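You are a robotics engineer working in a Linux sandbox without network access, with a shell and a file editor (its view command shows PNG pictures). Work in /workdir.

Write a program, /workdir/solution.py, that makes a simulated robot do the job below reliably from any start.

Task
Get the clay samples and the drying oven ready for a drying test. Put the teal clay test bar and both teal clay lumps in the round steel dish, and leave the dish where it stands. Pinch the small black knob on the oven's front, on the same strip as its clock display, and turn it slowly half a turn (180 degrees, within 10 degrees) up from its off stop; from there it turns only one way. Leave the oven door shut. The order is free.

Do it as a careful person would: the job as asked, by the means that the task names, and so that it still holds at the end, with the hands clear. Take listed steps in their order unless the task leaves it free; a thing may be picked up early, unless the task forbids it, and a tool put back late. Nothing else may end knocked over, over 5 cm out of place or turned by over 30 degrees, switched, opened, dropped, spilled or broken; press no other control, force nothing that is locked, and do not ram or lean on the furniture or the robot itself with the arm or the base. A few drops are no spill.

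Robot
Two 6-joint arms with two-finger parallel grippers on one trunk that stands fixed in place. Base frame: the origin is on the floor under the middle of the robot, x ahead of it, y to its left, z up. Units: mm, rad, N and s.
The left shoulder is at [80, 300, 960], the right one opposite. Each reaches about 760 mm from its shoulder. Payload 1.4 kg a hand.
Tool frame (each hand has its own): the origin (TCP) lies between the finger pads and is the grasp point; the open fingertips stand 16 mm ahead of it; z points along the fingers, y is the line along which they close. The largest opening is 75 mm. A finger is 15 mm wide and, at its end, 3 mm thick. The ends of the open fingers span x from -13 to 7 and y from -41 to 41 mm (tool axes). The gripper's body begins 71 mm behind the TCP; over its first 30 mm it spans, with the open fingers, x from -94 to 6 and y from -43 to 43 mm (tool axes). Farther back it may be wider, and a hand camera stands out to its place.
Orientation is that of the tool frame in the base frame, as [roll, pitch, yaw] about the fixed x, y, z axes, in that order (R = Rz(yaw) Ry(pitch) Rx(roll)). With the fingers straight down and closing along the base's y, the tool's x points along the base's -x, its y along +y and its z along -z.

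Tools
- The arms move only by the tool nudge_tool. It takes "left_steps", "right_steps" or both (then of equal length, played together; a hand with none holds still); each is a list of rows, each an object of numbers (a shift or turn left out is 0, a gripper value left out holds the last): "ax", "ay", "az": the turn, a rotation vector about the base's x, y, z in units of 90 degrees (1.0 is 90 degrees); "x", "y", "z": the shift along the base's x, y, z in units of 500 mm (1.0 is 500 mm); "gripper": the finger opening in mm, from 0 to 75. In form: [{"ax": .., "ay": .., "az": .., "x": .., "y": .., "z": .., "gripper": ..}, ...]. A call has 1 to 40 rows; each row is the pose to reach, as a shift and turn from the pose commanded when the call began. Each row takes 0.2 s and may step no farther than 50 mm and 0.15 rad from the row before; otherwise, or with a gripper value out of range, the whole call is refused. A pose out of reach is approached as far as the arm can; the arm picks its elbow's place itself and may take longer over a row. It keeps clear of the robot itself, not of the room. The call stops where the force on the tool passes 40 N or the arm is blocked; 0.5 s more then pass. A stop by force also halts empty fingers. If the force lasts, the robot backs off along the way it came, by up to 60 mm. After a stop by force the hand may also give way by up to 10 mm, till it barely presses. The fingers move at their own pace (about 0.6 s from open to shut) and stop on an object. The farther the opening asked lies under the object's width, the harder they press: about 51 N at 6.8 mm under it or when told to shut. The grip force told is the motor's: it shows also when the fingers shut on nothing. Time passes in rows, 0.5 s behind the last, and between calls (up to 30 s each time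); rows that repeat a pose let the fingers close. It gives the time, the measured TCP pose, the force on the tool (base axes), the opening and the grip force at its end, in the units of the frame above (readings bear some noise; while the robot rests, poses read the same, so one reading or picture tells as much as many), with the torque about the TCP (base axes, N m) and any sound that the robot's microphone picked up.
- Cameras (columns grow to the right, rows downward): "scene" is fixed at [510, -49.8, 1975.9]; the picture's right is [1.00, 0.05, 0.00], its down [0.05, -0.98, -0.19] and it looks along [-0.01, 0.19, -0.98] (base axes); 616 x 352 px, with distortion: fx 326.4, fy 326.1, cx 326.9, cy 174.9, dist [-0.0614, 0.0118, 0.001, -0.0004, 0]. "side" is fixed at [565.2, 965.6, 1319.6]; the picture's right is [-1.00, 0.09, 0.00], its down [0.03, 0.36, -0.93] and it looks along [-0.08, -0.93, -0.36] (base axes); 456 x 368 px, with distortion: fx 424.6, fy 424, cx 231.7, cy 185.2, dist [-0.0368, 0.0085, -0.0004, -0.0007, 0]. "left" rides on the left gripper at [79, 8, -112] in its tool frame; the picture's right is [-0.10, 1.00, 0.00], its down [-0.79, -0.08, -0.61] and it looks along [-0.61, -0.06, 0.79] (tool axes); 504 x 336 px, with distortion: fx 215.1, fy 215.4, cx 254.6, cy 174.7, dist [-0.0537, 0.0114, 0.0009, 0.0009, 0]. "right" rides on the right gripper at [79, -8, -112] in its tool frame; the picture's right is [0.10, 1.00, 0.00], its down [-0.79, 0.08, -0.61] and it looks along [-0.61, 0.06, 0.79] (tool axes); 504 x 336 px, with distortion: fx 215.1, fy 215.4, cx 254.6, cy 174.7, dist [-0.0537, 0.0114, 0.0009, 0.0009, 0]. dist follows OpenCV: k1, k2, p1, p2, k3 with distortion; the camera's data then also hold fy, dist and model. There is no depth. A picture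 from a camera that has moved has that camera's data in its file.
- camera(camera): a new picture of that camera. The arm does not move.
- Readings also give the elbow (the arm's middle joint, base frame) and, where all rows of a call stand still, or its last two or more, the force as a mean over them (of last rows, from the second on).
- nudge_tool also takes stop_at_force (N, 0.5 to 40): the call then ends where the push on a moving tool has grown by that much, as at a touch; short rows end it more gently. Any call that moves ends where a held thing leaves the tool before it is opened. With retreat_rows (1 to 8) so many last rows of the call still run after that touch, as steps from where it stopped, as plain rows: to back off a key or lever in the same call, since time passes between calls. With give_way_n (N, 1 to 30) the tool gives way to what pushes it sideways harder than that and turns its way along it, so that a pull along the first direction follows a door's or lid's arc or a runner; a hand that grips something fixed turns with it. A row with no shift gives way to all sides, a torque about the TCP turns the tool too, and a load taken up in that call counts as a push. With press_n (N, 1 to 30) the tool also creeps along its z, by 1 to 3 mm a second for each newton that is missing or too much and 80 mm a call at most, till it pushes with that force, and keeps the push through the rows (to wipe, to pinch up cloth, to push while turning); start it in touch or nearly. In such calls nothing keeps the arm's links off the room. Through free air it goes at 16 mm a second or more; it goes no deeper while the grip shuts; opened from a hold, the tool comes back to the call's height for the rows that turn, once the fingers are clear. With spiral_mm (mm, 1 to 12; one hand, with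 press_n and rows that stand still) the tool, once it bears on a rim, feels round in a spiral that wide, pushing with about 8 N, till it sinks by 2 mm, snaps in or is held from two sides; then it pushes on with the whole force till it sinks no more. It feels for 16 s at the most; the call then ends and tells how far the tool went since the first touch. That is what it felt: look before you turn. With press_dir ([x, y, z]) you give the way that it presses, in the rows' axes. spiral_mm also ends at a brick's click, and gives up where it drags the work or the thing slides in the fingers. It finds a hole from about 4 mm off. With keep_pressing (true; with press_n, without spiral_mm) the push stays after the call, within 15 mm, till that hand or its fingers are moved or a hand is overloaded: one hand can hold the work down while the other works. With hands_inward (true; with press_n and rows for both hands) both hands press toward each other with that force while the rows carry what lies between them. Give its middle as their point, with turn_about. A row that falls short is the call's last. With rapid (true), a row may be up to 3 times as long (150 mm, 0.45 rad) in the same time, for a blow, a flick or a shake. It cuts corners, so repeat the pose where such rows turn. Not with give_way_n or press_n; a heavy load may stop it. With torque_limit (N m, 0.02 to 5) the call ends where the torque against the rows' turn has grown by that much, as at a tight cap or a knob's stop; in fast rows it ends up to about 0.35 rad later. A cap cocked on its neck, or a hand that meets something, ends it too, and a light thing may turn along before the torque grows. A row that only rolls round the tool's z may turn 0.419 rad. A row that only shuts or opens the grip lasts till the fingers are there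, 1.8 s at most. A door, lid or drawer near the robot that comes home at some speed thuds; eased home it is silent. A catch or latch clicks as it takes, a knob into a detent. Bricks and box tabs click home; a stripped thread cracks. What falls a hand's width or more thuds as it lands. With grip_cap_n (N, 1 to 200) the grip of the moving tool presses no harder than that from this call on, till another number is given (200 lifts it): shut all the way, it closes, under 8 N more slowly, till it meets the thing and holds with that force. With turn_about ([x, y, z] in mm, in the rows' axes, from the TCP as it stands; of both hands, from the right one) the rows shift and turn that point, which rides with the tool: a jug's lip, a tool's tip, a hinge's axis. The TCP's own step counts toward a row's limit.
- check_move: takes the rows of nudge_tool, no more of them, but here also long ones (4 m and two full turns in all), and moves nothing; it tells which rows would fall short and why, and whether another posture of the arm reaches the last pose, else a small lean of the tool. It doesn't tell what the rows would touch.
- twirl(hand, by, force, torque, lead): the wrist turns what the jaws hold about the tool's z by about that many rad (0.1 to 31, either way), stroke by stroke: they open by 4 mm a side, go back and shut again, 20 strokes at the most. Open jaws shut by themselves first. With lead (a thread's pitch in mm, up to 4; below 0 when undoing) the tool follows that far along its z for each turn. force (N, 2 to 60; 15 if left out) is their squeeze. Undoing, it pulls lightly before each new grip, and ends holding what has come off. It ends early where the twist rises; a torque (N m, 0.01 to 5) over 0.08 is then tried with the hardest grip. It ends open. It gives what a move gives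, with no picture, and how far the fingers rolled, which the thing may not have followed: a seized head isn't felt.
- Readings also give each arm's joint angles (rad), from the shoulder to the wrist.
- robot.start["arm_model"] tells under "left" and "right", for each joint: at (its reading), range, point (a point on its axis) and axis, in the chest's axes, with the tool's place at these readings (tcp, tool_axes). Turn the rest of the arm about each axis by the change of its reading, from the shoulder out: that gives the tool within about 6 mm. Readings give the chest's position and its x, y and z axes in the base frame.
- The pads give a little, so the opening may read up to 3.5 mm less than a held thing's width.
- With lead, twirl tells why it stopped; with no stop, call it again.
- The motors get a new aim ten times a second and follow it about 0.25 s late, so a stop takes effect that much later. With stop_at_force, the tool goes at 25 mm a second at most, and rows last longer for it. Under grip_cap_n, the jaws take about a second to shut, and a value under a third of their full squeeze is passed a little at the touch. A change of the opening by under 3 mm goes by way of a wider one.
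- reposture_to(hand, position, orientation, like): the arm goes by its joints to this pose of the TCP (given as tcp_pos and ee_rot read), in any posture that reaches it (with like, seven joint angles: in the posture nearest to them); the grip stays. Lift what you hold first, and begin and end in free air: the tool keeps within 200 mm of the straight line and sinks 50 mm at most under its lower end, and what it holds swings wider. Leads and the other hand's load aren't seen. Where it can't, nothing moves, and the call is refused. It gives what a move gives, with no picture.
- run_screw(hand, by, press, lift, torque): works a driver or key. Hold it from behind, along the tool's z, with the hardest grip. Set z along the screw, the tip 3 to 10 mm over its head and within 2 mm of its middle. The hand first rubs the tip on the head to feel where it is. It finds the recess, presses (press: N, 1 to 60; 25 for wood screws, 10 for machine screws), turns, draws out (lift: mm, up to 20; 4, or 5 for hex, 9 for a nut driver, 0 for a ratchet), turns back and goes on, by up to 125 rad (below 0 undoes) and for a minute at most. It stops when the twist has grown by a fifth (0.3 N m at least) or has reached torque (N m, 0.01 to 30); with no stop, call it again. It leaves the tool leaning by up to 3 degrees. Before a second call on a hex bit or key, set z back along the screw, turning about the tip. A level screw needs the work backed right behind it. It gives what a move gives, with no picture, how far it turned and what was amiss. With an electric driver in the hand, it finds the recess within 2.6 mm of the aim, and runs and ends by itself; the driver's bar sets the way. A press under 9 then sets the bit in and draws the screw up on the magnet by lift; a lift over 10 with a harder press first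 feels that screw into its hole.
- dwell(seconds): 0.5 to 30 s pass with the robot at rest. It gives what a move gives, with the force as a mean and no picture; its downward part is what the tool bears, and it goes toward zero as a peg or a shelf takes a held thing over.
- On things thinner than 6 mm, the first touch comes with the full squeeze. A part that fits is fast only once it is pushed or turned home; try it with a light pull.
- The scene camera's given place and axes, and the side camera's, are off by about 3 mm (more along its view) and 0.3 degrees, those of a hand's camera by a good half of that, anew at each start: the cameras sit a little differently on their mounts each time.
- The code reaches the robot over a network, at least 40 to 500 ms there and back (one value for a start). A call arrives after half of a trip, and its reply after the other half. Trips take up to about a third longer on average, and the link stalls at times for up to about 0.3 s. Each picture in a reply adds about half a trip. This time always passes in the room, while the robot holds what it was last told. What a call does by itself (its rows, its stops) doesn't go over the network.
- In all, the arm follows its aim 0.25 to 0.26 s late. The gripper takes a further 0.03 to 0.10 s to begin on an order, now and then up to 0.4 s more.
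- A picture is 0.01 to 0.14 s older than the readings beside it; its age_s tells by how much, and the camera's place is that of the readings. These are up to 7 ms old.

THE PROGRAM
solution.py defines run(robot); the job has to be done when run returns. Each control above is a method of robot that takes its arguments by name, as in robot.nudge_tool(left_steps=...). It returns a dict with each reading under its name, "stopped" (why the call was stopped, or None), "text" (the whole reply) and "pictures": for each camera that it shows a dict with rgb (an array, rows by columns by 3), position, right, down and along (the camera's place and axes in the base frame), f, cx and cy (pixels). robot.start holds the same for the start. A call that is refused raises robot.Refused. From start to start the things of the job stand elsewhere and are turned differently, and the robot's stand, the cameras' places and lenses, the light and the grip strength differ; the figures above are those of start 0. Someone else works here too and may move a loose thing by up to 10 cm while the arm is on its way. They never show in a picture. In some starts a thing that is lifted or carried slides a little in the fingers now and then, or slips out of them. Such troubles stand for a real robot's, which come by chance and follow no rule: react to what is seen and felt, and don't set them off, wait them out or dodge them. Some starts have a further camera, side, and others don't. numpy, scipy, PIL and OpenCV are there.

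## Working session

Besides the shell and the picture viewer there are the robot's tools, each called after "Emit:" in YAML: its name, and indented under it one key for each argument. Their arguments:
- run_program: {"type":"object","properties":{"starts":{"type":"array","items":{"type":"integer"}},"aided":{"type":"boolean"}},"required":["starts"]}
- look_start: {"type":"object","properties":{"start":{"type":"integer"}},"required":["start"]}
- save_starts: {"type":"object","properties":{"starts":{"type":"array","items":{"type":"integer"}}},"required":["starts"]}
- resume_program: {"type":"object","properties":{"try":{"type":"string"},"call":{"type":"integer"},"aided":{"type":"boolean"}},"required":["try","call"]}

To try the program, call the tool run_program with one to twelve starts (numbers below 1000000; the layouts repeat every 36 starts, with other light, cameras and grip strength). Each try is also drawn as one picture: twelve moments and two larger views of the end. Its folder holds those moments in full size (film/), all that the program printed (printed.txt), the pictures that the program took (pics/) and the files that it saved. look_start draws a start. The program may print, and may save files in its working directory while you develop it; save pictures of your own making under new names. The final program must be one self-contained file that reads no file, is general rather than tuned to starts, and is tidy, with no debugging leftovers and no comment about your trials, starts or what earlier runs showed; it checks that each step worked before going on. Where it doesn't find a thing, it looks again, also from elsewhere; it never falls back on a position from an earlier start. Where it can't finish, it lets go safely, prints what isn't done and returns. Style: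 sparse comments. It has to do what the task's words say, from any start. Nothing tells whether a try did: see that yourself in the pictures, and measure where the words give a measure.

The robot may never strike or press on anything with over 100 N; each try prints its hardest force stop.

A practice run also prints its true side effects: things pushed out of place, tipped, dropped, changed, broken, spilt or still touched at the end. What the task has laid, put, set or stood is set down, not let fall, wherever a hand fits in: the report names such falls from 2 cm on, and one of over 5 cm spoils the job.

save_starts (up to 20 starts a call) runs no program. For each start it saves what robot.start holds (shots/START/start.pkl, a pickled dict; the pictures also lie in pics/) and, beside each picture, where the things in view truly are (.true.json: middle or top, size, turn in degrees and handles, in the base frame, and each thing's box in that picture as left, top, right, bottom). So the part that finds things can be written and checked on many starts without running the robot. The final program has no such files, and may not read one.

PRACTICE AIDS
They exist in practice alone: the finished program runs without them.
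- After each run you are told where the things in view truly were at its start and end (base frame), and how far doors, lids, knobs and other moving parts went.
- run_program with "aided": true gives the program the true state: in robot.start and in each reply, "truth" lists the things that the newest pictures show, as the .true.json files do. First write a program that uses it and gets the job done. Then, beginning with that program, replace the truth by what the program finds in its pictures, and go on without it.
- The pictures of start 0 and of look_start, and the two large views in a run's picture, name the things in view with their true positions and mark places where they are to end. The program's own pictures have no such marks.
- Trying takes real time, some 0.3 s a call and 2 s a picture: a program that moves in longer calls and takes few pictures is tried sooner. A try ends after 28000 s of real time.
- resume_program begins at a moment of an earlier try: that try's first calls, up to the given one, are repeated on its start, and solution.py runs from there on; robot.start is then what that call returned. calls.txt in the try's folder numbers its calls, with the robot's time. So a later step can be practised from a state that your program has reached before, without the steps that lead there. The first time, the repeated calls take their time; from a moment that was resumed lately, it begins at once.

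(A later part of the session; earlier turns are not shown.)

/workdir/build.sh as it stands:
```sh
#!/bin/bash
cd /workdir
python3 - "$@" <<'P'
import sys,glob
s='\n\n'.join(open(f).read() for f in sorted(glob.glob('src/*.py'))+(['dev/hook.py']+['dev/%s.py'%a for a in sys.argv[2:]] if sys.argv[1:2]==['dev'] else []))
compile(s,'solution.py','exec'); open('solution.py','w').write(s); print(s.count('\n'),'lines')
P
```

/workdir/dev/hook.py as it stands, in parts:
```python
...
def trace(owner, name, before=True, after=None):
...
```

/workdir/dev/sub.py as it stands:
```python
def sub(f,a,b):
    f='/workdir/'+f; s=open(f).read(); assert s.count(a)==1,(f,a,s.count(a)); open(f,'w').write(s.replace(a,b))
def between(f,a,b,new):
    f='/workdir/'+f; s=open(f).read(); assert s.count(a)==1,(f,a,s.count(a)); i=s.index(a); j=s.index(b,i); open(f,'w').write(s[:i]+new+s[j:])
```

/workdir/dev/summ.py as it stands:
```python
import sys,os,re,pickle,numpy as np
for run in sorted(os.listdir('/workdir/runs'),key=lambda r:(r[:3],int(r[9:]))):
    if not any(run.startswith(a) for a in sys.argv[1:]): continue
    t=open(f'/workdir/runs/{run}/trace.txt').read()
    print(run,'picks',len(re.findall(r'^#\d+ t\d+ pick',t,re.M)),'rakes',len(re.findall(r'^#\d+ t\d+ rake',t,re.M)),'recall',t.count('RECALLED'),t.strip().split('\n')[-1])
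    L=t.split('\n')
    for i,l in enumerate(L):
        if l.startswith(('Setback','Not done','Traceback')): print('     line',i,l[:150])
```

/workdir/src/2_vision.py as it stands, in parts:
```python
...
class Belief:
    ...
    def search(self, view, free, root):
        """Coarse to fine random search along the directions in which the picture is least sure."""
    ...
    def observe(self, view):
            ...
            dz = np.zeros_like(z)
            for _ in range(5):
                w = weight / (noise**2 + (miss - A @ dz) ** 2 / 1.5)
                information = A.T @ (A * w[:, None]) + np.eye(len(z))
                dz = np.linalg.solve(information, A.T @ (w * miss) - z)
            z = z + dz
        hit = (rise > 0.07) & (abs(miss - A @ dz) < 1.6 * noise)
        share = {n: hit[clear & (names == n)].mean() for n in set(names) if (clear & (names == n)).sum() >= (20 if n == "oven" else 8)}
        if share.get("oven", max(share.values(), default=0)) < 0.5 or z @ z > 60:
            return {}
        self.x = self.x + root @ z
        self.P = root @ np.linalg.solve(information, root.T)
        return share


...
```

View /workdir/dev/o.png

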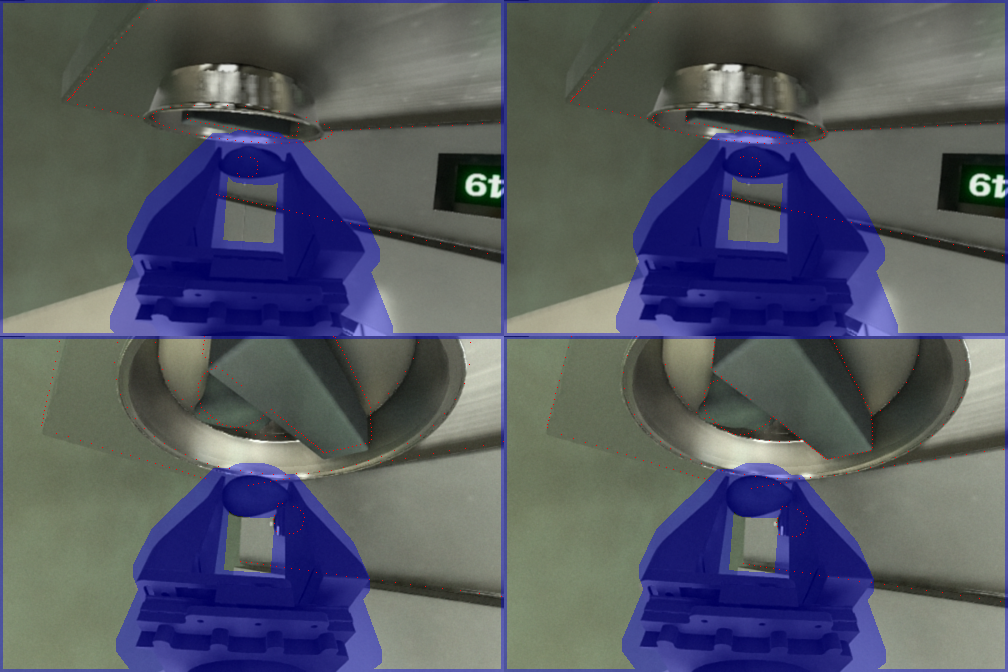

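```bash
cd /workdir && python3 - <<'E'
import sys; sys.path.insert(0,'/workdir/dev')
from sub import *
sub('src/2_vision.py','''        if share.get("oven", max(share.values(), default=0)) < 0.5 or z @ z > 60:
''','''        needed = 0.35 if share.get("dish", 0) > 0.75 else 0.5
        if share.get("oven", max(share.values(), default=0)) < needed or z @ z > 60:
''')
E
sed -n 222,290p runs/021_start11/trace.txt | grep -v "^      TRUE\|-> None" | cut -c1-150; grep -n "TRUE" runs/021_start11/trace.txt | sed -n 15,19p | cut -c1-180
```

```text
#122 t256 set_down(left T(0.3 first lump left t51 l0 s-2 o70 h-15 None))
   #123 observe(view:scene) -> {bar:1.00 dish:0.75 oven:0.93 seco:1.00} 
      #124 t262 l rows 24 tcp [ 542.3 -115.   979.2] F [-7.3  5.9 -2.8] w 42.2 25.1  
         held lump [ 6.7  1.2 -9.9] tilt 21 z 965.0
   #125 observe(view:left) -> {bar:0.38 dish:0.79 oven:0.68} off [ 0.4  0.6 -0.4  1.3  0.3 -4.1] tcp [-1.2  3.7 -7.6]
      #126 t264 l rows 2 tcp [ 544.2 -121.   983.1] F [-0.6  2.6 -0.8] w 42.2 25.1  
         held lump [ 7.5  0.2 -7.6] tilt 21 z 968.0
      #127 t264 l rows 2 tcp [ 544.6 -118.3  982.2] F [-4.1  2.6 -1.5] w 42.2 24.9  
         held lump [ 7.5 -2.3 -7.6] tilt 21 z 967.0
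      #128 t266 l rows 3 tcp [ 542.5 -119.7  972.9] F [-7.6  7.1 -1.6] w 42.2 25.4  
         held lump [ 7.5 -0.9 -7.5] tilt 20 z 958.0
      #129 t267 l rows 2 tcp [ 543.9 -119.3  962.5] F [-7.   6.3 -1.6] w 42.2 25.0  
         held lump [ 7.1 -2.1 -7.3] tilt 20 z 948.0
      #130 t268 l rows 2 tcp [ 546.1 -120.8  961.8] F [ 2.4 -2.6  2.7] w 42.2 25.2  
         held lump [ 7.  -3.  -6.6] tilt 21 z 948.0
      #131 t268 l rows 2 tcp [ 546.  -121.1  962.1] F [ 6.7 -5.3  2.6] w 42.2 25.4  
         held lump [ 7.1 -1.7 -8. ] tilt 21 z 947.0
      #132 t270 l rows 2 tcp [ 545.  -121.2  961.3] F [ 7.7 -6.4  3.8] w 42.2 24.6  
         held lump [ 7.  -1.1 -7.9] tilt 21 z 947.0
   #132 approach([ 542.2 -115.7  930.5] arr 2.50) -> 24.64 err [ 1.7 -2.6 24.4] sag [-0.1 -0.1 -0.2 -0.2  0.1  0. ]
      #133 t271 l rows 3 tcp [ 544.5 -119.7  979.5] F [-3.   3.3 -1.9] w 42.2 25.1  
         held lump [ 6.8 -2.5 -8.8] tilt 21 z 965.0
   #134 observe(view:left) -> {bar:0.57 dish:0.83 oven:0.76} off [ 0.3  0.6 -0.4  1.5  0.4 -4.2] tcp [-2.4  3.  -7.5]
      #135 t273 l rows 3 tcp [ 544.9 -120.1  969.6] F [ 1.3 -2.6  0.8] w 42.2 25.0  
         held lump [ 8.5 -0.5 -7.4] tilt 20 z 955.0
      #136 t274 l rows 3 tcp [ 545.7 -120.8  960.8] F [ 1.5 -3.4  3. ] w 42.2 25.2  
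         held lump [ 7.5 -1.3 -8.1] tilt 20 z 946.0
      #137 t275 l rows 2 tcp [ 548.7 -123.4  959.7] F [ 1.8 -2.2  4.3] w 42.2 24.8  
         held lump [ 7.8 -0.2 -7.2] tilt 21 z 946.0
      #138 t276 l rows 2 tcp [ 549.2 -123.1  959.8] F [ 5.4 -4.1  3.9] w 42.2 24.8  
         held lump [ 8.  -1.  -7.2] tilt 22 z 946.0
      #139 t277 l rows 2 tcp [ 547.7 -121.2  958.7] F [ 5.2 -5.1  3.7] w 42.2 24.9  
         held lump [ 8.6 -0.7 -7.6] tilt 22 z 944.0
   #139 approach([ 542.7 -116.7  930.5] arr 2.50) -> 21.41 err [ 2.7 -1.8 21.1] sag [-0.1 -0.1 -0.2 -0.1  0.1  0. ]
      #140 t278 l rows 4 tcp [ 546.1 -118.9  979.3] F [-9.9  8.5 -3.3] w 42.2 25.0  
         held lump [ 7.5 -2.1 -7.6] tilt 21 z 965.0
   #141 observe(view:left) -> {bar:0.21 dish:0.76 oven:0.71} off [ 0.2  0.5 -0.5  1.6  0.4 -4.4] tcp [-3.3  2.5 -6.6]
      #142 t280 l rows 3 tcp [ 545.5 -121.5  983.9] F [ 1.1  0.2 -1.6] w 42.2 25.1  
         held lump [ 7.4  2.1 -9.3] tilt 21 z 968.0
      #143 t281 l rows 3 tcp [ 547.1 -120.   981. ] F [ 0.6 -1.9  0.9] w 42.2 24.4  
         held lump [ 8.  -0.5 -8.7] tilt 21 z 966.0
      #144 t282 l rows 3 tcp [ 547.4 -120.5  974.3] F [ 0.4 -1.6  1. ] w 42.2 24.9  
         held lump [ 8.4 -0.2 -7.8] tilt 21 z 960.0
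      #145 t283 l rows 3 tcp [ 546.8 -120.7  958.8] F [ 0.2 -0.8  1.6] w 42.2 24.9  
         held lump [ 7.2  0.8 -8.6] tilt 20 z 944.0
      #146 t284 l rows 2 tcp [ 547.4 -121.3  959.1] F [ 3.2 -2.6  1.1] w 42.2 24.5  
         held lump [ 7.5  0.7 -9.5] tilt 21 z 944.0
      #147 t285 l rows 2 tcp [ 548.4 -120.2  959.3] F [ 3.  -3.6 -1.5] w 42.2 23.9  
         held lump [ 7.4 -1.3 -9.6] tilt 21 z 944.0
      #148 t286 l rows 2 tcp [ 546.9 -122.5  958.7] F [ 2.5 -1.8  1. ] w 42.2 24.9  
         held lump [ 7.6  2.3 -8.4] tilt 21 z 944.0
      #149 t287 l rows 3 tcp [ 550.4 -123.3  957.2] F [-1.1  1.3  2.1] w 42.2 24.7  
         held lump [ 7.8 -0.4 -8.2] tilt 22 z 943.0
      #150 t289 l rows 3 tcp [ 550.  -124.   957.1] F [ 4.2 -4.7  4.2] w 42.2 24.7  
         held lump [ 8.3  1.  -7.1] tilt 23 z 943.0
      #151 t290 l rows 2 tcp [ 550.3 -123.5  956.1] F [ 3.9 -2.6  5.7] w 42.2 24.3  
         held lump [ 8.3  0.3 -7.2] tilt 23 z 943.0
   #151 approach([ 543.1 -117.9  930.5] arr 2.50) -> 20.85 err [ 4.8 -3.4 19.7] sag [-0.1 -0.4  0.1 -0.3  0.1  0. ]
      #152 t296 l rows 26 tcp [535.3 236.  934.7] F [ 5.2 -2.3  0.1] w 42.2 24.1  
         held lump [ 9.9 -1.2 -6.7] tilt 22 z 924.0
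#152 t296 let_go(left)
      #153 t297 l rows 3 tcp [535.9 236.1 930.8] F [0.8 0.6 2. ] w 42.2 24.1  
         held lump [ 9.3 -1.  -5.5] tilt 22 z 921.0
      #154 t298 l rows 2 tcp [535.3 236.7 919.4] F [ 1.4 -1.3  0.6] w 42.2 25.1  
         held lump [ 9.5 -0.9 -5.5] tilt 22 z 910.0
   #154 approach([532.7 235.8 914.9] arr 3) -> 1.02 err [0.3 0.6 0.6] sag [-0.  -0.2 -0.1 -0.3  0.1 -0.1]
      #155 t299 l rows 4 tcp [535.3 236.6 919.3] F [ 0.3 -1.2  1.4] w 52.1 0.1  
      #156 t302 l rows 8 tcp [501.7 245.6 977.5] F [-0.2  0.2 -3. ] w 52.1 0.1  
299:      TRUE bar[564.0, -159.0, 926.0, 12.0, 0] dish[559.0, -161.0, 921.0, -74.0, 0] lump0[542.0, 232.0, 909.0, 100.0, 22] lump1[580.0, -198.0, 924.0, 4.0, 26]
317:      TRUE bar[564.0, -159.0, 926.0, 12.0, 0] dish[559.0, -161.0, 921.0, -74.0, 0] lump0[541.0, 229.0, 921.0, 101.0, 22] lump1[580.0, -198.0, 924.0, 4.0, 26]
359:      TRUE bar[567.0, -166.0, 927.0, 12.0, 0] dish[559.0, -161.0, 921.0, -74.0, 0] lump0[563.0, -129.0, 933.0, 72.0, 23] lump1[579.0, -198.0, 924.0, 4.0, 27]
370:      TRUE bar[562.0, -169.0, 926.0, 22.0, 0] dish[559.0, -161.0, 921.0, -75.0, 0] lump0[562.0, -128.0, 923.0, 70.0, 22] lump1[575.0, -200.0, 924.0, 16.0, 28]
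429:      TRUE bar[562.0, -169.0, 926.0, 22.0, 0] dish[559.0, -161.0, 921.0, -75.0, 0] lump0[562.0, -128.0, 923.0, 70.0, 22] lump1[575.0, -200.0, 924.0, 16.0, 28]
```

```bash
cd /workdir && ./build.sh dev
```

```text
1662 lines
```

Emit:
run_program:
  starts: [21,22,23,25,26,27,29,31,32,33,34,35]
  aided: true

```text
start 21: the program ran to its end; ended at 274 s after 164 calls; force stops 0; side effects: none; picture: runs/022_start21/film.png
truly, at the start (base frame, mm): clay test bar middle [602.0, 5.0, 912.0], turned 27.0 degrees; steel parts dish middle [625.0, -201.0, 921.0], turned -25.0 degrees; clay lump middle [549.0, 159.0, 909.0], turned 6.0 degrees; clay lump middle [678.0, 114.0, 910.0], turned 25.0 degrees; drying oven heat dial middle [704.0, -290.0, 972.0], turned to 0.0 degrees (shut 0.0, open 270.0); bench scale tare button middle [776.0, 370.0, 964.0], slid to -0.0 (shut 0.0, open 2.0)
truly, at the end (base frame, mm): clay test bar middle [620.0, -180.0, 926.0], turned 16.0 degrees; steel parts dish middle [625.0, -201.0, 921.0], turned -25.0 degrees; clay lump middle [611.0, -231.0, 923.0], turned 3.0 degrees; clay lump middle [655.0, -223.0, 924.0], turned 23.0 degrees; drying oven heat dial middle [704.0, -290.0, 972.0], turned to 180.3 degrees (shut 0.0, open 270.0); bench scale tare button middle [776.0, 370.0, 964.0], slid to -0.0 (shut 0.0, open 2.0); drying oven door middle [721.0, -133.0, 1255.0], turned to 0.0 degrees (shut 0.0, open 110.0)
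truly, parts that move: drying oven heat dial turns from 0 (shut) to 270 (open) degrees: 0 at the start, 0 to 180.3 on the way, 180.3 at the end; bench scale tare button slides from 0 (shut) to 2 (open) mm: -0 at the start, -0 to -0 on the way, -0 at the end; drying oven door turns from 0 (shut) to 110 (open) degrees: 0 at the start, 0 to 0 on the way, 0 at the end

start 22: the program ran to its end; ended at 363 s after 236 calls; force stops 0; side effects: none; picture: runs/022_start22/film.png
truly, at the start (base frame, mm): clay test bar middle [598.0, 68.0, 912.0], turned -136.0 degrees; steel parts dish middle [668.0, -108.0, 921.0], turned 101.0 degrees; clay lump middle [677.0, 228.0, 909.0], turned -13.0 degrees; clay lump middle [619.0, 308.0, 910.0], turned 38.0 degrees; drying oven heat dial middle [754.0, -290.0, 972.0], turned to 0.0 degrees (shut 0.0, open 270.0); bench scale tare button middle [826.0, 370.0, 964.0], slid to -0.0 (shut 0.0, open 2.0)
truly, at the end (base frame, mm): clay test bar middle [672.0, -124.0, 926.0], turned -153.0 degrees; steel parts dish middle [667.0, -109.0, 921.0], turned 99.0 degrees; clay lump middle [627.0, -94.0, 923.0], turned -26.0 degrees; clay lump middle [666.0, -77.0, 924.0], turned 28.0 degrees; drying oven heat dial middle [754.0, -290.0, 972.0], turned to 179.6 degrees (shut 0.0, open 270.0)
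truly, parts that move: drying oven heat dial turns from 0 (shut) to 270 (open) degrees: 0 at the start, 0 to 179.6 on the way, 179.6 at the end; bench scale tare button slides from 0 (shut) to 2 (open) mm: -0 at the start, -0 to -0 on the way, -0 at the end; drying oven door turns from 0 (shut) to 110 (open) degrees: 0 at the start, 0 to 0 on the way, 0 at the end

start 23: the program ran to its end; ended at 286 s after 190 calls; force stops 0; side effects: none; picture: runs/022_start23/film.png
truly, at the start (base frame, mm): clay test bar middle [632.0, 134.0, 912.0], turned 176.0 degrees; steel parts dish middle [596.0, -81.0, 921.0], turned -167.0 degrees; clay lump middle [616.0, 193.0, 909.0], turned 76.0 degrees; clay lump middle [648.0, 386.0, 910.0], turned -129.0 degrees; drying oven heat dial middle [704.0, -190.0, 972.0], turned to 0.0 degrees (shut 0.0, open 270.0); bench scale tare button middle [776.0, 470.0, 964.0], slid to -0.0 (shut 0.0, open 2.0)
truly, at the end (base frame, mm): clay test bar middle [609.0, -70.0, 926.0], turned 124.0 degrees; steel parts dish middle [593.0, -81.0, 921.0], turned -161.0 degrees; clay lump middle [560.0, -75.0, 923.0], turned 72.0 degrees; clay lump middle [588.0, -122.0, 924.0], turned -115.0 degrees; drying oven heat dial middle [704.0, -190.0, 972.0], turned to 180.3 degrees (shut 0.0, open 270.0); bench scale tare button middle [776.0, 470.0, 964.0], slid to -0.0 (shut 0.0, open 2.0)
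truly, parts that move: drying oven heat dial turns from 0 (shut) to 270 (open) degrees: 0 at the start, 0 to 180.3 on the way, 180.3 at the end; bench scale tare button slides from 0 (shut) to 2 (open) mm: -0 at the start, -0 to -0 on the way, -0 at the end; drying oven door turns from 0 (shut) to 110 (open) degrees: 0 at the start, 0 to 0 on the way, 0 at the end

start 25: the program ran to its end; ended at 384 s after 224 calls; force stops 0; side effects: none; picture: runs/022_start25/film.png
truly, at the start (base frame, mm): clay test bar middle [567.0, 80.0, 912.0], turned -165.0 degrees; steel parts dish middle [613.0, -134.0, 921.0], turned 163.0 degrees; clay lump middle [646.0, 158.0, 909.0], turned 151.0 degrees; clay lump middle [599.0, 301.0, 910.0], turned -157.0 degrees; drying oven heat dial middle [704.0, -190.0, 972.0], turned to 0.0 degrees (shut 0.0, open 270.0); bench scale tare button middle [776.0, 470.0, 964.0], slid to -0.0 (shut 0.0, open 2.0)
truly, at the end (base frame, mm): clay test bar middle [607.0, -117.0, 926.0], turned -166.0 degrees; steel parts dish middle [612.0, -135.0, 921.0], turned 163.0 degrees; clay lump middle [595.0, -171.0, 923.0], turned -176.0 degrees; clay lump middle [633.0, -167.0, 924.0], turned 139.0 degrees; drying oven heat dial middle [704.0, -190.0, 972.0], turned to 179.3 degrees (shut 0.0, open 270.0); bench scale tare button middle [776.0, 470.0, 964.0], slid to -0.0 (shut 0.0, open 2.0)
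truly, parts that move: drying oven heat dial turns from 0 (shut) to 270 (open) degrees: 0 at the start, 0 to 179.3 on the way, 179.3 at the end; bench scale tare button slides from 0 (shut) to 2 (open) mm: -0 at the start, -0 to -0 on the way, -0 at the end; drying oven door turns from 0 (shut) to 110 (open) degrees: 0 at the start, 0 to 0 on the way, 0 at the end

start 26: the program ran to its end; ended at 358 s after 205 calls; force stops 0; side effects: none; picture: runs/022_start26/film.png
truly, at the start (base frame, mm): clay test bar middle [579.0, -48.0, 912.0], turned 7.0 degrees; steel parts dish middle [607.0, -292.0, 921.0], turned -78.0 degrees; clay lump middle [596.0, 23.0, 909.0], turned -11.0 degrees; clay lump middle [622.0, 227.0, 910.0], turned -103.0 degrees; drying oven heat dial middle [754.0, -290.0, 972.0], turned to 0.0 degrees (shut 0.0, open 270.0); bench scale tare button middle [826.0, 370.0, 964.0], slid to -0.0 (shut 0.0, open 2.0)
truly, at the end (base frame, mm): clay test bar middle [608.0, -309.0, 926.0], turned -1.0 degrees; steel parts dish middle [607.0, -291.0, 921.0], turned -77.0 degrees; clay lump middle [622.0, -253.0, 923.0], turned 6.0 degrees; clay lump middle [576.0, -259.0, 924.0], turned 169.0 degrees; drying oven heat dial middle [754.0, -290.0, 972.0], turned to 180.5 degrees (shut 0.0, open 270.0)
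truly, parts that move: drying oven heat dial turns from 0 (shut) to 270 (open) degrees: 0 at the start, 0 to 180.5 on the way, 180.5 at the end; bench scale tare button slides from 0 (shut) to 2 (open) mm: -0 at the start, -0 to -0 on the way, -0 at the end; drying oven door turns from 0 (shut) to 110 (open) degrees: 0 at the start, 0 to 0 on the way, 0 at the end

start 27: the program ran to its end; ended at 438 s after 291 calls; force stops 0; side effects: dish was pushed out of place; picture: runs/022_start27/film.png
truly, at the start (base frame, mm): clay test bar middle [634.0, -34.0, 912.0], turned -108.0 degrees; steel parts dish middle [601.0, -274.0, 921.0], turned -119.0 degrees; clay lump middle [557.0, 45.0, 909.0], turned 166.0 degrees; clay lump middle [579.0, 203.0, 910.0], turned 65.0 degrees; drying oven heat dial middle [704.0, -340.0, 972.0], turned to 0.0 degrees (shut 0.0, open 270.0); bench scale tare button middle [776.0, 320.0, 964.0], slid to -0.0 (shut 0.0, open 2.0)
truly, at the end (base frame, mm): clay test bar middle [596.0, -346.0, 926.0], turned -175.0 degrees; steel parts dish middle [594.0, -327.0, 921.0], turned -67.0 degrees; clay lump middle [614.0, -303.0, 923.0], turned -167.0 degrees; clay lump middle [572.0, -303.0, 924.0], turned -18.0 degrees; drying oven heat dial middle [704.0, -340.0, 972.0], turned to 179.6 degrees (shut 0.0, open 270.0); drying oven door middle [721.0, -183.0, 1255.0], turned to 0.0 degrees (shut 0.0, open 110.0); bench scale tare button middle [776.0, 320.0, 964.0], slid to -0.0 (shut 0.0, open 2.0)
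truly, parts that move: drying oven heat dial turns from 0 (shut) to 270 (open) degrees: 0 at the start, 0 to 182.8 on the way, 179.6 at the end; bench scale tare button slides from 0 (shut) to 2 (open) mm: -0 at the start, -0 to -0 on the way, -0 at the end; drying oven door turns from 0 (shut) to 110 (open) degrees: 0 at the start, 0 to 0 on the way, 0 at the end

start 29: the program ran to its end; ended at 580 s after 336 calls; force stops 0; side effects: none; picture: runs/022_start29/film.png
truly, at the start (base frame, mm): clay test bar middle [608.0, 91.0, 912.0], turned 1.0 degrees; steel parts dish middle [641.0, -53.0, 921.0], turned 167.0 degrees; clay lump middle [534.0, 150.0, 909.0], turned 42.0 degrees; clay lump middle [524.0, 341.0, 910.0], turned -24.0 degrees; drying oven heat dial middle [704.0, -190.0, 972.0], turned to 0.0 degrees (shut 0.0, open 270.0); bench scale tare button middle [776.0, 470.0, 964.0], slid to -0.0 (shut 0.0, open 2.0)
truly, at the end (base frame, mm): clay test bar middle [636.0, -46.0, 926.0], turned -30.0 degrees; steel parts dish middle [641.0, -52.0, 921.0], turned 167.0 degrees; clay lump middle [604.0, -66.0, 927.0], turned 17.0 degrees; clay lump middle [617.0, -31.0, 949.0], turned 43.0 degrees; drying oven heat dial middle [704.0, -190.0, 972.0], turned to 179.3 degrees (shut 0.0, open 270.0); bench scale tare button middle [776.0, 470.0, 964.0], slid to -0.0 (shut 0.0, open 2.0)
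truly, parts that move: drying oven heat dial turns from 0 (shut) to 270 (open) degrees: 0 at the start, 0 to 179.3 on the way, 179.3 at the end; bench scale tare button slides from 0 (shut) to 2 (open) mm: -0 at the start, -0 to -0 on the way, -0 at the end; drying oven door turns from 0 (shut) to 110 (open) degrees: 0 at the start, 0 to 0 on the way, 0 at the end

start 31: the program ran to its end; ended at 288 s after 174 calls; force stops 0; side effects: none; picture: runs/022_start31/film.png
truly, at the start (base frame, mm): clay test bar middle [595.0, -72.0, 912.0], turned 157.0 degrees; steel parts dish middle [553.0, -238.0, 921.0], turned -93.0 degrees; clay lump middle [624.0, 17.0, 909.0], turned -65.0 degrees; clay lump middle [513.0, 184.0, 910.0], turned 154.0 degrees; drying oven heat dial middle [704.0, -290.0, 972.0], turned to 0.0 degrees (shut 0.0, open 270.0); bench scale tare button middle [776.0, 370.0, 964.0], slid to -0.0 (shut 0.0, open 2.0)
truly, at the end (base frame, mm): clay test bar middle [549.0, -223.0, 926.0], turned 170.0 degrees; steel parts dish middle [548.0, -240.0, 921.0], turned -84.0 degrees; clay lump middle [531.0, -265.0, 925.0], turned -70.0 degrees; clay lump middle [566.0, -271.0, 924.0], turned 169.0 degrees; drying oven heat dial middle [704.0, -290.0, 972.0], turned to 179.8 degrees (shut 0.0, open 270.0); bench scale tare button middle [776.0, 370.0, 964.0], slid to -0.0 (shut 0.0, open 2.0); drying oven door middle [721.0, -133.0, 1255.0], turned to 0.0 degrees (shut 0.0, open 110.0)
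truly, parts that move: drying oven heat dial turns from 0 (shut) to 270 (open) degrees: 0 at the start, 0 to 182.1 on the way, 179.8 at the end; bench scale tare button slides from 0 (shut) to 2 (open) mm: -0 at the start, -0 to -0 on the way, -0 at the end; drying oven door turns from 0 (shut) to 110 (open) degrees: 0 at the start, 0 to 0 on the way, 0 at the end

start 32: the program ran to its end; ended at 360 s after 227 calls; force stops 0; side effects: none; picture: runs/022_start32/film.png
truly, at the start (base frame, mm): clay test bar middle [676.0, 165.0, 912.0], turned 38.0 degrees; steel parts dish middle [588.0, -168.0, 921.0], turned -33.0 degrees; clay lump middle [516.0, 314.0, 909.0], turned 147.0 degrees; clay lump middle [660.0, 351.0, 910.0], turned 175.0 degrees; drying oven heat dial middle [704.0, -240.0, 972.0], turned to 0.0 degrees (shut 0.0, open 270.0); bench scale tare button middle [776.0, 420.0, 964.0], slid to -0.0 (shut 0.0, open 2.0)
truly, at the end (base frame, mm): clay test bar middle [585.0, -151.0, 926.0], turned 17.0 degrees; steel parts dish middle [589.0, -169.0, 921.0], turned -34.0 degrees; clay lump middle [613.0, -203.0, 923.0], turned 103.0 degrees; clay lump middle [567.0, -207.0, 924.0], turned -154.0 degrees; drying oven heat dial middle [704.0, -240.0, 972.0], turned to 180.6 degrees (shut 0.0, open 270.0); bench scale tare button middle [776.0, 420.0, 964.0], slid to -0.0 (shut 0.0, open 2.0); drying oven door middle [721.0, -83.0, 1255.0], turned to 0.0 degrees (shut 0.0, open 110.0)
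truly, parts that move: drying oven heat dial turns from 0 (shut) to 270 (open) degrees: 0 at the start, 0 to 180.6 on the way, 180.6 at the end; bench scale tare button slides from 0 (shut) to 2 (open) mm: -0 at the start, -0 to -0 on the way, -0 at the end; drying oven door turns from 0 (shut) to 110 (open) degrees: 0 at the start, 0 to 0 on the way, 0 at the end

start 33: the program ran to its end; ended at 336 s after 199 calls; force stops 0; side effects: none; picture: runs/022_start33/film.png
truly, at the start (base frame, mm): clay test bar middle [589.0, -70.0, 912.0], turned 20.0 degrees; steel parts dish middle [596.0, -317.0, 921.0], turned 74.0 degrees; clay lump middle [612.0, 162.0, 909.0], turned 45.0 degrees; clay lump middle [671.0, 84.0, 910.0], turned -62.0 degrees; drying oven heat dial middle [704.0, -240.0, 972.0], turned to 0.0 degrees (shut 0.0, open 270.0)
truly, at the end (base frame, mm): clay test bar middle [588.0, -301.0, 926.0], turned 13.0 degrees; steel parts dish middle [594.0, -318.0, 921.0], turned 77.0 degrees; clay lump middle [628.0, -338.0, 923.0], turned 30.0 degrees; clay lump middle [581.0, -358.0, 924.0], turned -41.0 degrees; drying oven heat dial middle [704.0, -240.0, 972.0], turned to 180.4 degrees (shut 0.0, open 270.0); bench scale tare button middle [776.0, 420.0, 964.0], slid to -0.0 (shut 0.0, open 2.0); drying oven door middle [721.0, -83.0, 1255.0], turned to 0.0 degrees (shut 0.0, open 110.0)
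truly, parts that move: drying oven heat dial turns from 0 (shut) to 270 (open) degrees: 0 at the start, 0 to 180.4 on the way, 180.4 at the end; drying oven door turns from 0 (shut) to 110 (open) degrees: 0 at the start, 0 to 0 on the way, 0 at the end; bench scale tare button slides from 0 (shut) to 2 (open) mm: -0 at the start, -0 to -0 on the way, -0 at the end

start 34: the program ran to its end; ended at 237 s after 155 calls; force stops 0; side effects: none; picture: runs/022_start34/film.png
truly, at the start (base frame, mm): clay test bar middle [575.0, 136.0, 912.0], turned 126.0 degrees; steel parts dish middle [596.0, -69.0, 921.0], turned 123.0 degrees; clay lump middle [668.0, 211.0, 909.0], turned -173.0 degrees; clay lump middle [592.0, 230.0, 910.0], turned 99.0 degrees; drying oven heat dial middle [704.0, -190.0, 972.0], turned to 0.0 degrees (shut 0.0, open 270.0); bench scale tare button middle [776.0, 470.0, 964.0], slid to -0.0 (shut 0.0, open 2.0)
truly, at the end (base frame, mm): clay test bar middle [580.0, -82.0, 926.0], turned 138.0 degrees; steel parts dish middle [595.0, -67.0, 921.0], turned 120.0 degrees; clay lump middle [591.0, -51.0, 924.0], turned 133.0 degrees; clay lump middle [631.0, -44.0, 924.0], turned 73.0 degrees; drying oven heat dial middle [704.0, -190.0, 972.0], turned to 180.7 degrees (shut 0.0, open 270.0); bench scale tare button middle [776.0, 470.0, 964.0], slid to -0.0 (shut 0.0, open 2.0)
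truly, parts that move: drying oven heat dial turns from 0 (shut) to 270 (open) degrees: 0 at the start, 0 to 180.7 on the way, 180.7 at the end; bench scale tare button slides from 0 (shut) to 2 (open) mm: -0 at the start, -0 to -0 on the way, -0 at the end; drying oven door turns from 0 (shut) to 110 (open) degrees: 0 at the start, 0 to 0 on the way, 0 at the end

start 35: the program ran to its end; ended at 299 s after 192 calls; force stops 0; side effects: none; picture: runs/022_start35/film.png
truly, at the start (base frame, mm): clay test bar middle [583.0, 63.0, 912.0], turned -129.0 degrees; steel parts dish middle [574.0, -176.0, 921.0], turned 121.0 degrees; clay lump middle [652.0, 269.0, 909.0], turned 72.0 degrees; clay lump middle [636.0, 364.0, 910.0], turned 132.0 degrees; drying oven heat dial middle [704.0, -240.0, 972.0], turned to 0.0 degrees (shut 0.0, open 270.0); bench scale tare button middle [776.0, 420.0, 964.0], slid to -0.0 (shut 0.0, open 2.0)
truly, at the end (base frame, mm): clay test bar middle [571.0, -174.0, 926.0], turned -124.0 degrees; steel parts dish middle [573.0, -173.0, 921.0], turned 125.0 degrees; clay lump middle [599.0, -201.0, 923.0], turned 20.0 degrees; clay lump middle [540.0, -158.0, 924.0], turned 89.0 degrees; drying oven heat dial middle [704.0, -240.0, 972.0], turned to 179.6 degrees (shut 0.0, open 270.0); bench scale tare button middle [776.0, 420.0, 964.0], slid to -0.0 (shut 0.0, open 2.0); drying oven door middle [721.0, -83.0, 1255.0], turned to 0.0 degrees (shut 0.0, open 110.0)
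truly, parts that move: drying oven heat dial turns from 0 (shut) to 270 (open) degrees: 0 at the start, 0 to 179.6 on the way, 179.6 at the end; bench scale tare button slides from 0 (shut) to 2 (open) mm: -0 at the start, -0 to -0 on the way, -0 at the end; drying oven door turns from 0 (shut) to 110 (open) degrees: 0 at the start, 0 to 0 on the way, 0 at the end
```

```bash
cd /workdir; python3 dev/summ.py 022; cat > dev/dishmoves.py <<'E'
import sys,glob,pickle,re,numpy as np
for f in sorted(glob.glob('/workdir/runs/%s*/trace.txt'%sys.argv[1])):
    last=None
    for i,l in enumerate(open(f)):
        m=re.search(r'TRUE.*dish\[(.*?)\]',l)
        if m:
            d=np.array(eval(m.group(1)),float)
            if last is not None and (np.linalg.norm(d[:2]-last[:2])>4 or abs(d[3]-last[3])>6): print(f.split('/')[3],'line',i+1,last,d)
            last=d
E
python3 dev/dishmoves.py 022
```

```text
022_start21 picks 4 rakes 0 recall 0 END calls 164 clock 274 cpu 22
022_start22 picks 6 rakes 0 recall 0 END calls 236 clock 363 cpu 26
     line 249 Setback: the first lump cannot be set down.
022_start23 picks 5 rakes 0 recall 0 END calls 190 clock 286 cpu 28
     line 49 Setback: the dish is not seen where it was.
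022_start25 picks 5 rakes 0 recall 0 END calls 224 clock 383 cpu 30
     line 260 Setback? OUT OF REACH 144 ["row 1 (row 1: the arm can't take that pose from this posture; short by 0.0 mm and 0.07 rad)"]
022_start26 picks 4 rakes 0 recall 0 END calls 205 clock 358 cpu 26
022_start27 picks 9 rakes 0 recall 0 END calls 291 clock 438 cpu 44
     line 35 Setback: the fingers do not get round the bar.
     line 50 Setback: the bar is not seen where it was.
     line 76 Setback: the fingers do not get round the bar.
     line 101 Setback: the fingers do not get round the bar.
     line 207 Setback: the dish is not seen where it was.
022_start29 picks 6 rakes 0 recall 0 END calls 336 clock 580 cpu 55
     line 113 Setback: the right hand has lost its load.
     line 146 Setback: the left hand has lost its load.
     line 188 Setback: the dish is not seen where it was.
     line 270 Setback: the right hand has lost its load.
     line 324 Setback: the dish or some of the clay was not found.
     line 378 Setback: the dish or some of the clay was not found.
     line 432 Setback: the dish or some of the clay was not found.
     line 533 Setback: the dish or some of the clay was not found.
     line 587 Setback: the dish or some of the clay was not found.
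     line 641 Setback: the dish or some of the clay was not found.
     line 642 Not done: not seen in the dish are the second lump.
022_start31 picks 3 rakes 0 recall 0 END calls 174 clock 288 cpu 23
022_start32 picks 6 rakes 0 recall 0 END calls 227 clock 359 cpu 32
022_start33 picks 5 rakes 0 recall 0 END calls 199 clock 336 cpu 26
022_start34 picks 3 rakes 0 recall 0 END calls 155 clock 237 cpu 21
     line 180 Setback: the left hand has lost its load.
022_start35 picks 4 rakes 0 recall 0 END calls 192 clock 299 cpu 25
022_start27 line 216 [ 601. -274.  921. -119.    0.] [ 593. -322.  921.  -72.    0.]
022_start27 line 269 [ 593. -322.  921.  -72.    0.] [ 594. -327.  921.  -67.    0.]
```

```bash
cd /workdir && sed -n 8,50p runs/022_start27/trace.txt | cut -c1-200; echo ...; sed -n 168,218p runs/022_start27/trace.txt | cut -c1-230
```

```text
   #8 observe(view:scene) -> {bar:1.00 dish:0.99 firs:1.00 oven:0.88 seco:1.00} 
   #8 survey() -> None {bar:[630.3 -34.6  70.7   0.    0. ] dish:[ 597.8 -274.5    0.     0.     0. ] firs:[552.9  44.8   0.1   0.    0. ] oven:[ 712.1 -340.8    0.1    0.     0. ] seco:[572.8 203.7  
      TRUE bar[634.0, -34.0, 912.0, -108.0, 0] dish[601.0, -274.0, 921.0, -119.0, 0] lump0[557.0, 45.0, 909.0, 166.0, 22] lump1[579.0, 203.0, 910.0, 65.0, 26]
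#8 t12 calibrate(right)
#8 t12 look_out(right [ 642.1 -340.9    0. ])
      #9 t17 r rows 10 tcp [ 530.9 -341.6 1007.7] F [-6.8  1.6 -3.5] w 74.9 0.0  
   #10 observe(view:right) -> {bar:0.95 dish:0.91 oven:0.99} off [-0.6 -3.3  3.2 -3.   1.6 -2.4] tcp [-2.  -1.5 12.5]
   #10 look_out(right [ 642.1 -340.9    0. ]) -> view:right 
#10 t17 look_out(right [ 641.9 -180.9    0. ])
      #11 t20 r rows 7 tcp [ 531.3 -178.1  996.5] F [-5.7 -2.4 -3.1] w 74.9 0.0  
   #12 observe(view:right) -> {bar:0.85 dish:0.81 firs:1.00 oven:0.94} off [ 0.2 -3.6  4.  -3.8  1.4 -1.5] tcp [-2.7  4.3 11.3]
   #12 look_out(right [ 641.9 -180.9    0. ]) -> view:right 
#12 t20 pick(right T(11.3 bar right t38 l-19 s0 o56 h71 None))
      #13 t24 r rows 15 tcp [609.3 -65.8 963.8] F [5.1 0.9 3.8] w 55.9 0.0  
   #14 observe(view:right) -> {bar:0.92 firs:1.00 oven:0.94} off [ 0.4 -3.8  4.  -4.   0.9 -1.4] tcp [ 2.   7.9 21.5]
      #15 t26 r rows 2 tcp [613.8 -65.7 957.7] F [-1.2 -0.4  0. ] w 55.9 0.0  
      #16 t26 r rows 2 tcp [614.4 -65.1 960.1] F [10.6  4.5  0.5] w 55.9 0.1  
      #17 t28 r rows 5 tcp [620.4 -56.5 931.7] F [-0.7 -0.8 -0.8] w 55.9 0.0  
      #18 t29 r rows 2 tcp [623.8 -52.8 925.7] F [-4.1 -2.5 -0.4] w 55.9 0.2  
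      #19 t30 r rows 2 tcp [634.3 -45.5 925.6] F [11.8  3.5  3.8] w 55.9 0.1  
      #20 t31 r rows 3 tcp [629.2 -46.8 917.1] F [3.1 0.7 2.9] w 55.9 0.1  
      #21 t32 r rows 2 tcp [631.8 -45.8 921.2] F [6.9 1.5 8.2] w 55.9 0.0  
      #22 t33 r rows 2 tcp [632.6 -44.5 917.6] F [7.4 0.4 7.3] w 55.9 0.0  
      #23 t34 r rows 2 tcp [633.1 -44.1 917.9] F [-0.3 -2.   6.9] w 55.9 0.0  
   #23 approach([635.4 -34.7 928.1] arr 2.00) -> 13.18 err [ 0.8 -1.9 12.6] sag [ 0.  -0.3  0.  -0.1 -0.1 -0. ]
#23 t34 let_go(right)
      #24 t36 r rows 4 tcp [636.5 -45.6 919.4] F [-5.8 -4.1  6.9] w 65.8 0.0  
      #25 t38 r rows 7 tcp [620.8 -63.9 961.5] F [ 0.3  1.1 -1.3] w 66.0 0.0  
Setback: the fingers do not get round the bar.
#25 t38 survey()
      #26 t42 r rows 16 tcp [ 396.8 -303.1 1051.8] F [ 1.4  0.3 -0.1] w 66.0 0.1  
   #28 find_dish( view:scene) -> [0.80 [ 603.6 -274.1    0.     0.     0. ]] 
   #28 observe(view:scene) -> {dish:0.99 oven:0.91} 
   #28 find_clay( view:scene) -> {bar:[635.8 -34.2   1.2   0.    0. ] firs:[557.8  45.8  -0.    0.    0. ] seco:[577.9 203.8  -0.    0.    0. ]} 
   #28 observe(view:scene) -> {bar:1.00 dish:0.99 firs:1.00 oven:0.91 seco:1.00} 
   #28 survey() -> None {bar:[635.7 -33.2  70.2   0.    0. ] dish:[ 602.5 -273.2    0.     0.     0. ] firs:[558.   46.4  -0.    0.    0. ] oven:[ 716.6 -339.7   -0.     0.     0. ] seco:[578.5 205.2 
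      TRUE bar[634.0, -34.0, 912.0, -108.0, 0] dish[601.0, -274.0, 921.0, -119.0, 0] lump0[557.0, 45.0, 909.0, 166.0, 22] lump1[579.0, 203.0, 910.0, 65.0, 26]
#28 t42 pick(right T(10.8 bar right t38 l-19 s0 o56 h70 None))
      #29 t49 r rows 17 tcp [604.4 -67.7 964.1] F [-3.2 -1.5 -0.4] w 55.9 0.0  
   #30 observe(view:right) -> {bar:0.30 firs:0.00 oven:0.50} off [ 0.2 -3.5  4.  -4.5  1.1 -2. ] tcp [ 5.   6.6 20.6]
#30 t49 let_go(right)
      #31 t51 r rows 4 tcp [608.8 -66.  965.2] F [-0.4 -1.3  0.9] w 66.0 0.1  
      #32 t52 r rows 1 tcp [608.8 -65.8 965.4] F [6.3 1.9 2.3] w 66.0 0.0  
...
      #101 t162 r rows 16 tcp [625.8 -45.9 968.2] F [-10.8  -3.2  -2.3] w 55.6 0.0  
   #102 observe(view:right) -> {bar:0.97 oven:0.93} off [ 0.4 -2.8  4.  -4.2  1.  -1.9] tcp [ 0.7  6.7 14.1]
      #103 t163 r rows 2 tcp [633.4 -42.7 966.7] F [8.  2.3 1.5] w 55.6 0.1  
      #104 t165 r rows 3 tcp [631.7 -43.9 968.6] F [7.9 3.1 0.1] w 55.6 0.1  
      #105 t166 r rows 5 tcp [641.  -29.5 946.4] F [5.1 0.4 2.4] w 55.6 0.1  
      #106 t167 r rows 2 tcp [643.5 -25.5 938.9] F [-1.6 -0.9  1.5] w 55.6 0.0  
      #107 t168 r rows 2 tcp [646.5 -21.9 928.1] F [4.3 0.7 1.6] w 55.6 0.0  
      #108 t169 r rows 2 tcp [647.5 -17.3 915.4] F [-10.8  -5.   -1.3] w 55.6 0.0  
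      #109 t170 r rows 2 tcp [653.1 -13.2 918.2] F [8.1 1.4 4.6] w 55.6 0.1  
      #110 t171 r rows 3 tcp [650.2 -14.1 912.7] F [-0.9 -1.2  2.8] w 55.6 0.0  
      #111 t172 r rows 2 tcp [650.7 -14.1 912.2] F [-9.  -4.   2.9] w 55.6 0.1  
      #112 t173 r rows 2 tcp [650.7 -14.1 912.3] F [-2.4 -2.9  3.9] w 55.6 0.1  
      #113 t174 r rows 2 tcp [650.1 -14.2 912.3] F [ 3.2 -0.7  6.2] w 55.6 0.1  
   #113 approach([652.5  -7.  926.8] arr 2.00) -> 5.25 err [1.  0.1 5. ] sag [ 0.1 -0.1  0.1  0.  -0.   0.1]
      #114 t176 r rows 4 tcp [654.6  -9.5 916.1] F [-4.4 -2.9  3.8] w 29.9 55.2  
      #115 t178 r rows 6 tcp [655.   -9.7 919.1] F [-5.7 -1.5 -2.8] w 29.9 54.3  
         held test bar [-32.4   4.8 -22.9] tilt 17 z 917.0
   #115 pick(right T(5.4 bar right t51 l-19 s28 o56 h72 None)) -> None {dish:[ 606.  -272.9    0.     0.     0. ] firs:[ 638.4 -280.2    0.    13.     0. ] oven:[ 720.5 -339.3    0.2    0.     0. ] seco:[581.6 206.    0.2   0.    
      TRUE bar[637.0, -27.0, 917.0, -109.0, 17] dish[601.0, -274.0, 921.0, -119.0, 0] lump0[633.0, -282.0, 923.0, 135.0, 22] lump1[579.0, 203.0, 910.0, 65.0, 26]
#115 t178 set_down(right T(5.4 bar right t51 l-19 s28 o56 h72 None))
   #116 observe(view:scene) -> {dish:0.99 firs:1.00 oven:0.90 seco:1.00} 
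      #117 t182 r rows 18 tcp [ 598.3 -251.2  971.2] F [ 2.1  1.1 -3.5] w 29.9 54.6  
         held test bar [-22.2  -5.8 -13.6] tilt 14 z 972.0
   #118 observe(view:right) -> {dish:0.23 firs:1.00 oven:0.90 seco:0.93} off [ 0.  -3.4  4.3 -4.9  1.1 -1.9] tcp [ 0.3  2.5 14.7]
      #119 t187 r rows 18 tcp [644.2 -14.5 910.7] F [5.4 2.3 0.1] w 29.9 55.5  
         held test bar [-18.   -3.7   9.6] tilt 18 z 941.0
#119 t187 let_go(right)
      #120 t189 r rows 3 tcp [647.3 -12.8 923.1] F [-0.5 -0.3 -0.9] w 29.9 54.7  
         held test bar [-30.6   5.5 -23.2] tilt 16 z 921.0
      #121 t190 r rows 4 tcp [646.7 -12.2 919.7] F [5.9 2.  1.4] w 29.9 54.2  
         held test bar [-31.2   4.7 -23.9] tilt 16 z 917.0
      #122 t191 r rows 2 tcp [646.  -15.5 915.7] F [-8.9 -4.  -0.5] w 29.9 54.1  
         held test bar [-27.7   6.3 -20. ] tilt 15 z 917.0
      #123 t192 r rows 2 tcp [645.4 -12.8 919.2] F [3.5 0.7 2.2] w 29.9 55.0  
         held test bar [-29.9   3.9 -23.8] tilt 15 z 917.0
      #124 t193 r rows 2 tcp [646.  -13.3 918.3] F [-4.9 -2.6  1. ] w 29.9 54.3  
         held test bar [-29.4   4.9 -21.6] tilt 15 z 917.0
   #124 approach([649.4  -8.8 934.8] arr 3) -> 4.47 err [1.4 1.  3.8] sag [ 0.  -0.4  0.4 -0.   0.2 -0.1]
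      #125 t195 r rows 4 tcp [646.1 -15.3 917.4] F [3.5 0.9 1.8] w 39.8 0.4  
      #126 t197 r rows 6 tcp [631.3 -37.  949.8] F [ 1.4  0.9 -2.2] w 39.8 0.2  
Setback: the dish is not seen where it was.
#126 t197 survey()
      #127 t200 r rows 16 tcp [ 395.7 -302.4 1061.5] F [1.6 1.4 0.7] w 39.8 0.1  
   #129 find_dish( view:scene) -> [0.80 [ 599.7 -322.4    0.     0.     0. ]] 
   #129 observe(view:scene) -> {dish:0.98 firs:0.93 oven:0.91} 
   #129 find_clay( view:scene) -> {bar:[634.7 -32.7   1.2   0.    0. ] seco:[581.7 205.1   0.    0.    0. ]} 
   #129 observe(view:scene) -> {bar:1.00 dish:0.98 firs:1.00 oven:0.91 seco:1.00} 
   #129 survey() -> None {bar:[634.  -29.7  71.    0.    0. ] dish:[ 599.1 -322.1    0.     0.     0. ] firs:[ 620.4 -301.     0.    13.     0. ] oven:[ 721.  -339.9    0.2    0.     0. ] seco:[580.3 205.9   0.2   0.    0. ]} in [
      TRUE bar[629.0, -31.0, 912.0, -108.0, 0] dish[593.0, -322.0, 921.0, -72.0, 0] lump0[616.0, -301.0, 923.0, -173.0, 22] lump1[579.0, 203.0, 910.0, 65.0, 26]
#129 t201 pick(right T(10.5 bar right t45 l-10 s-15 o44 h71 None))
      #130 t208 r rows 16 tcp [601.2 -82.8 954.4] F [10.2  2.8  2.8] w 43.7 0.0  
```

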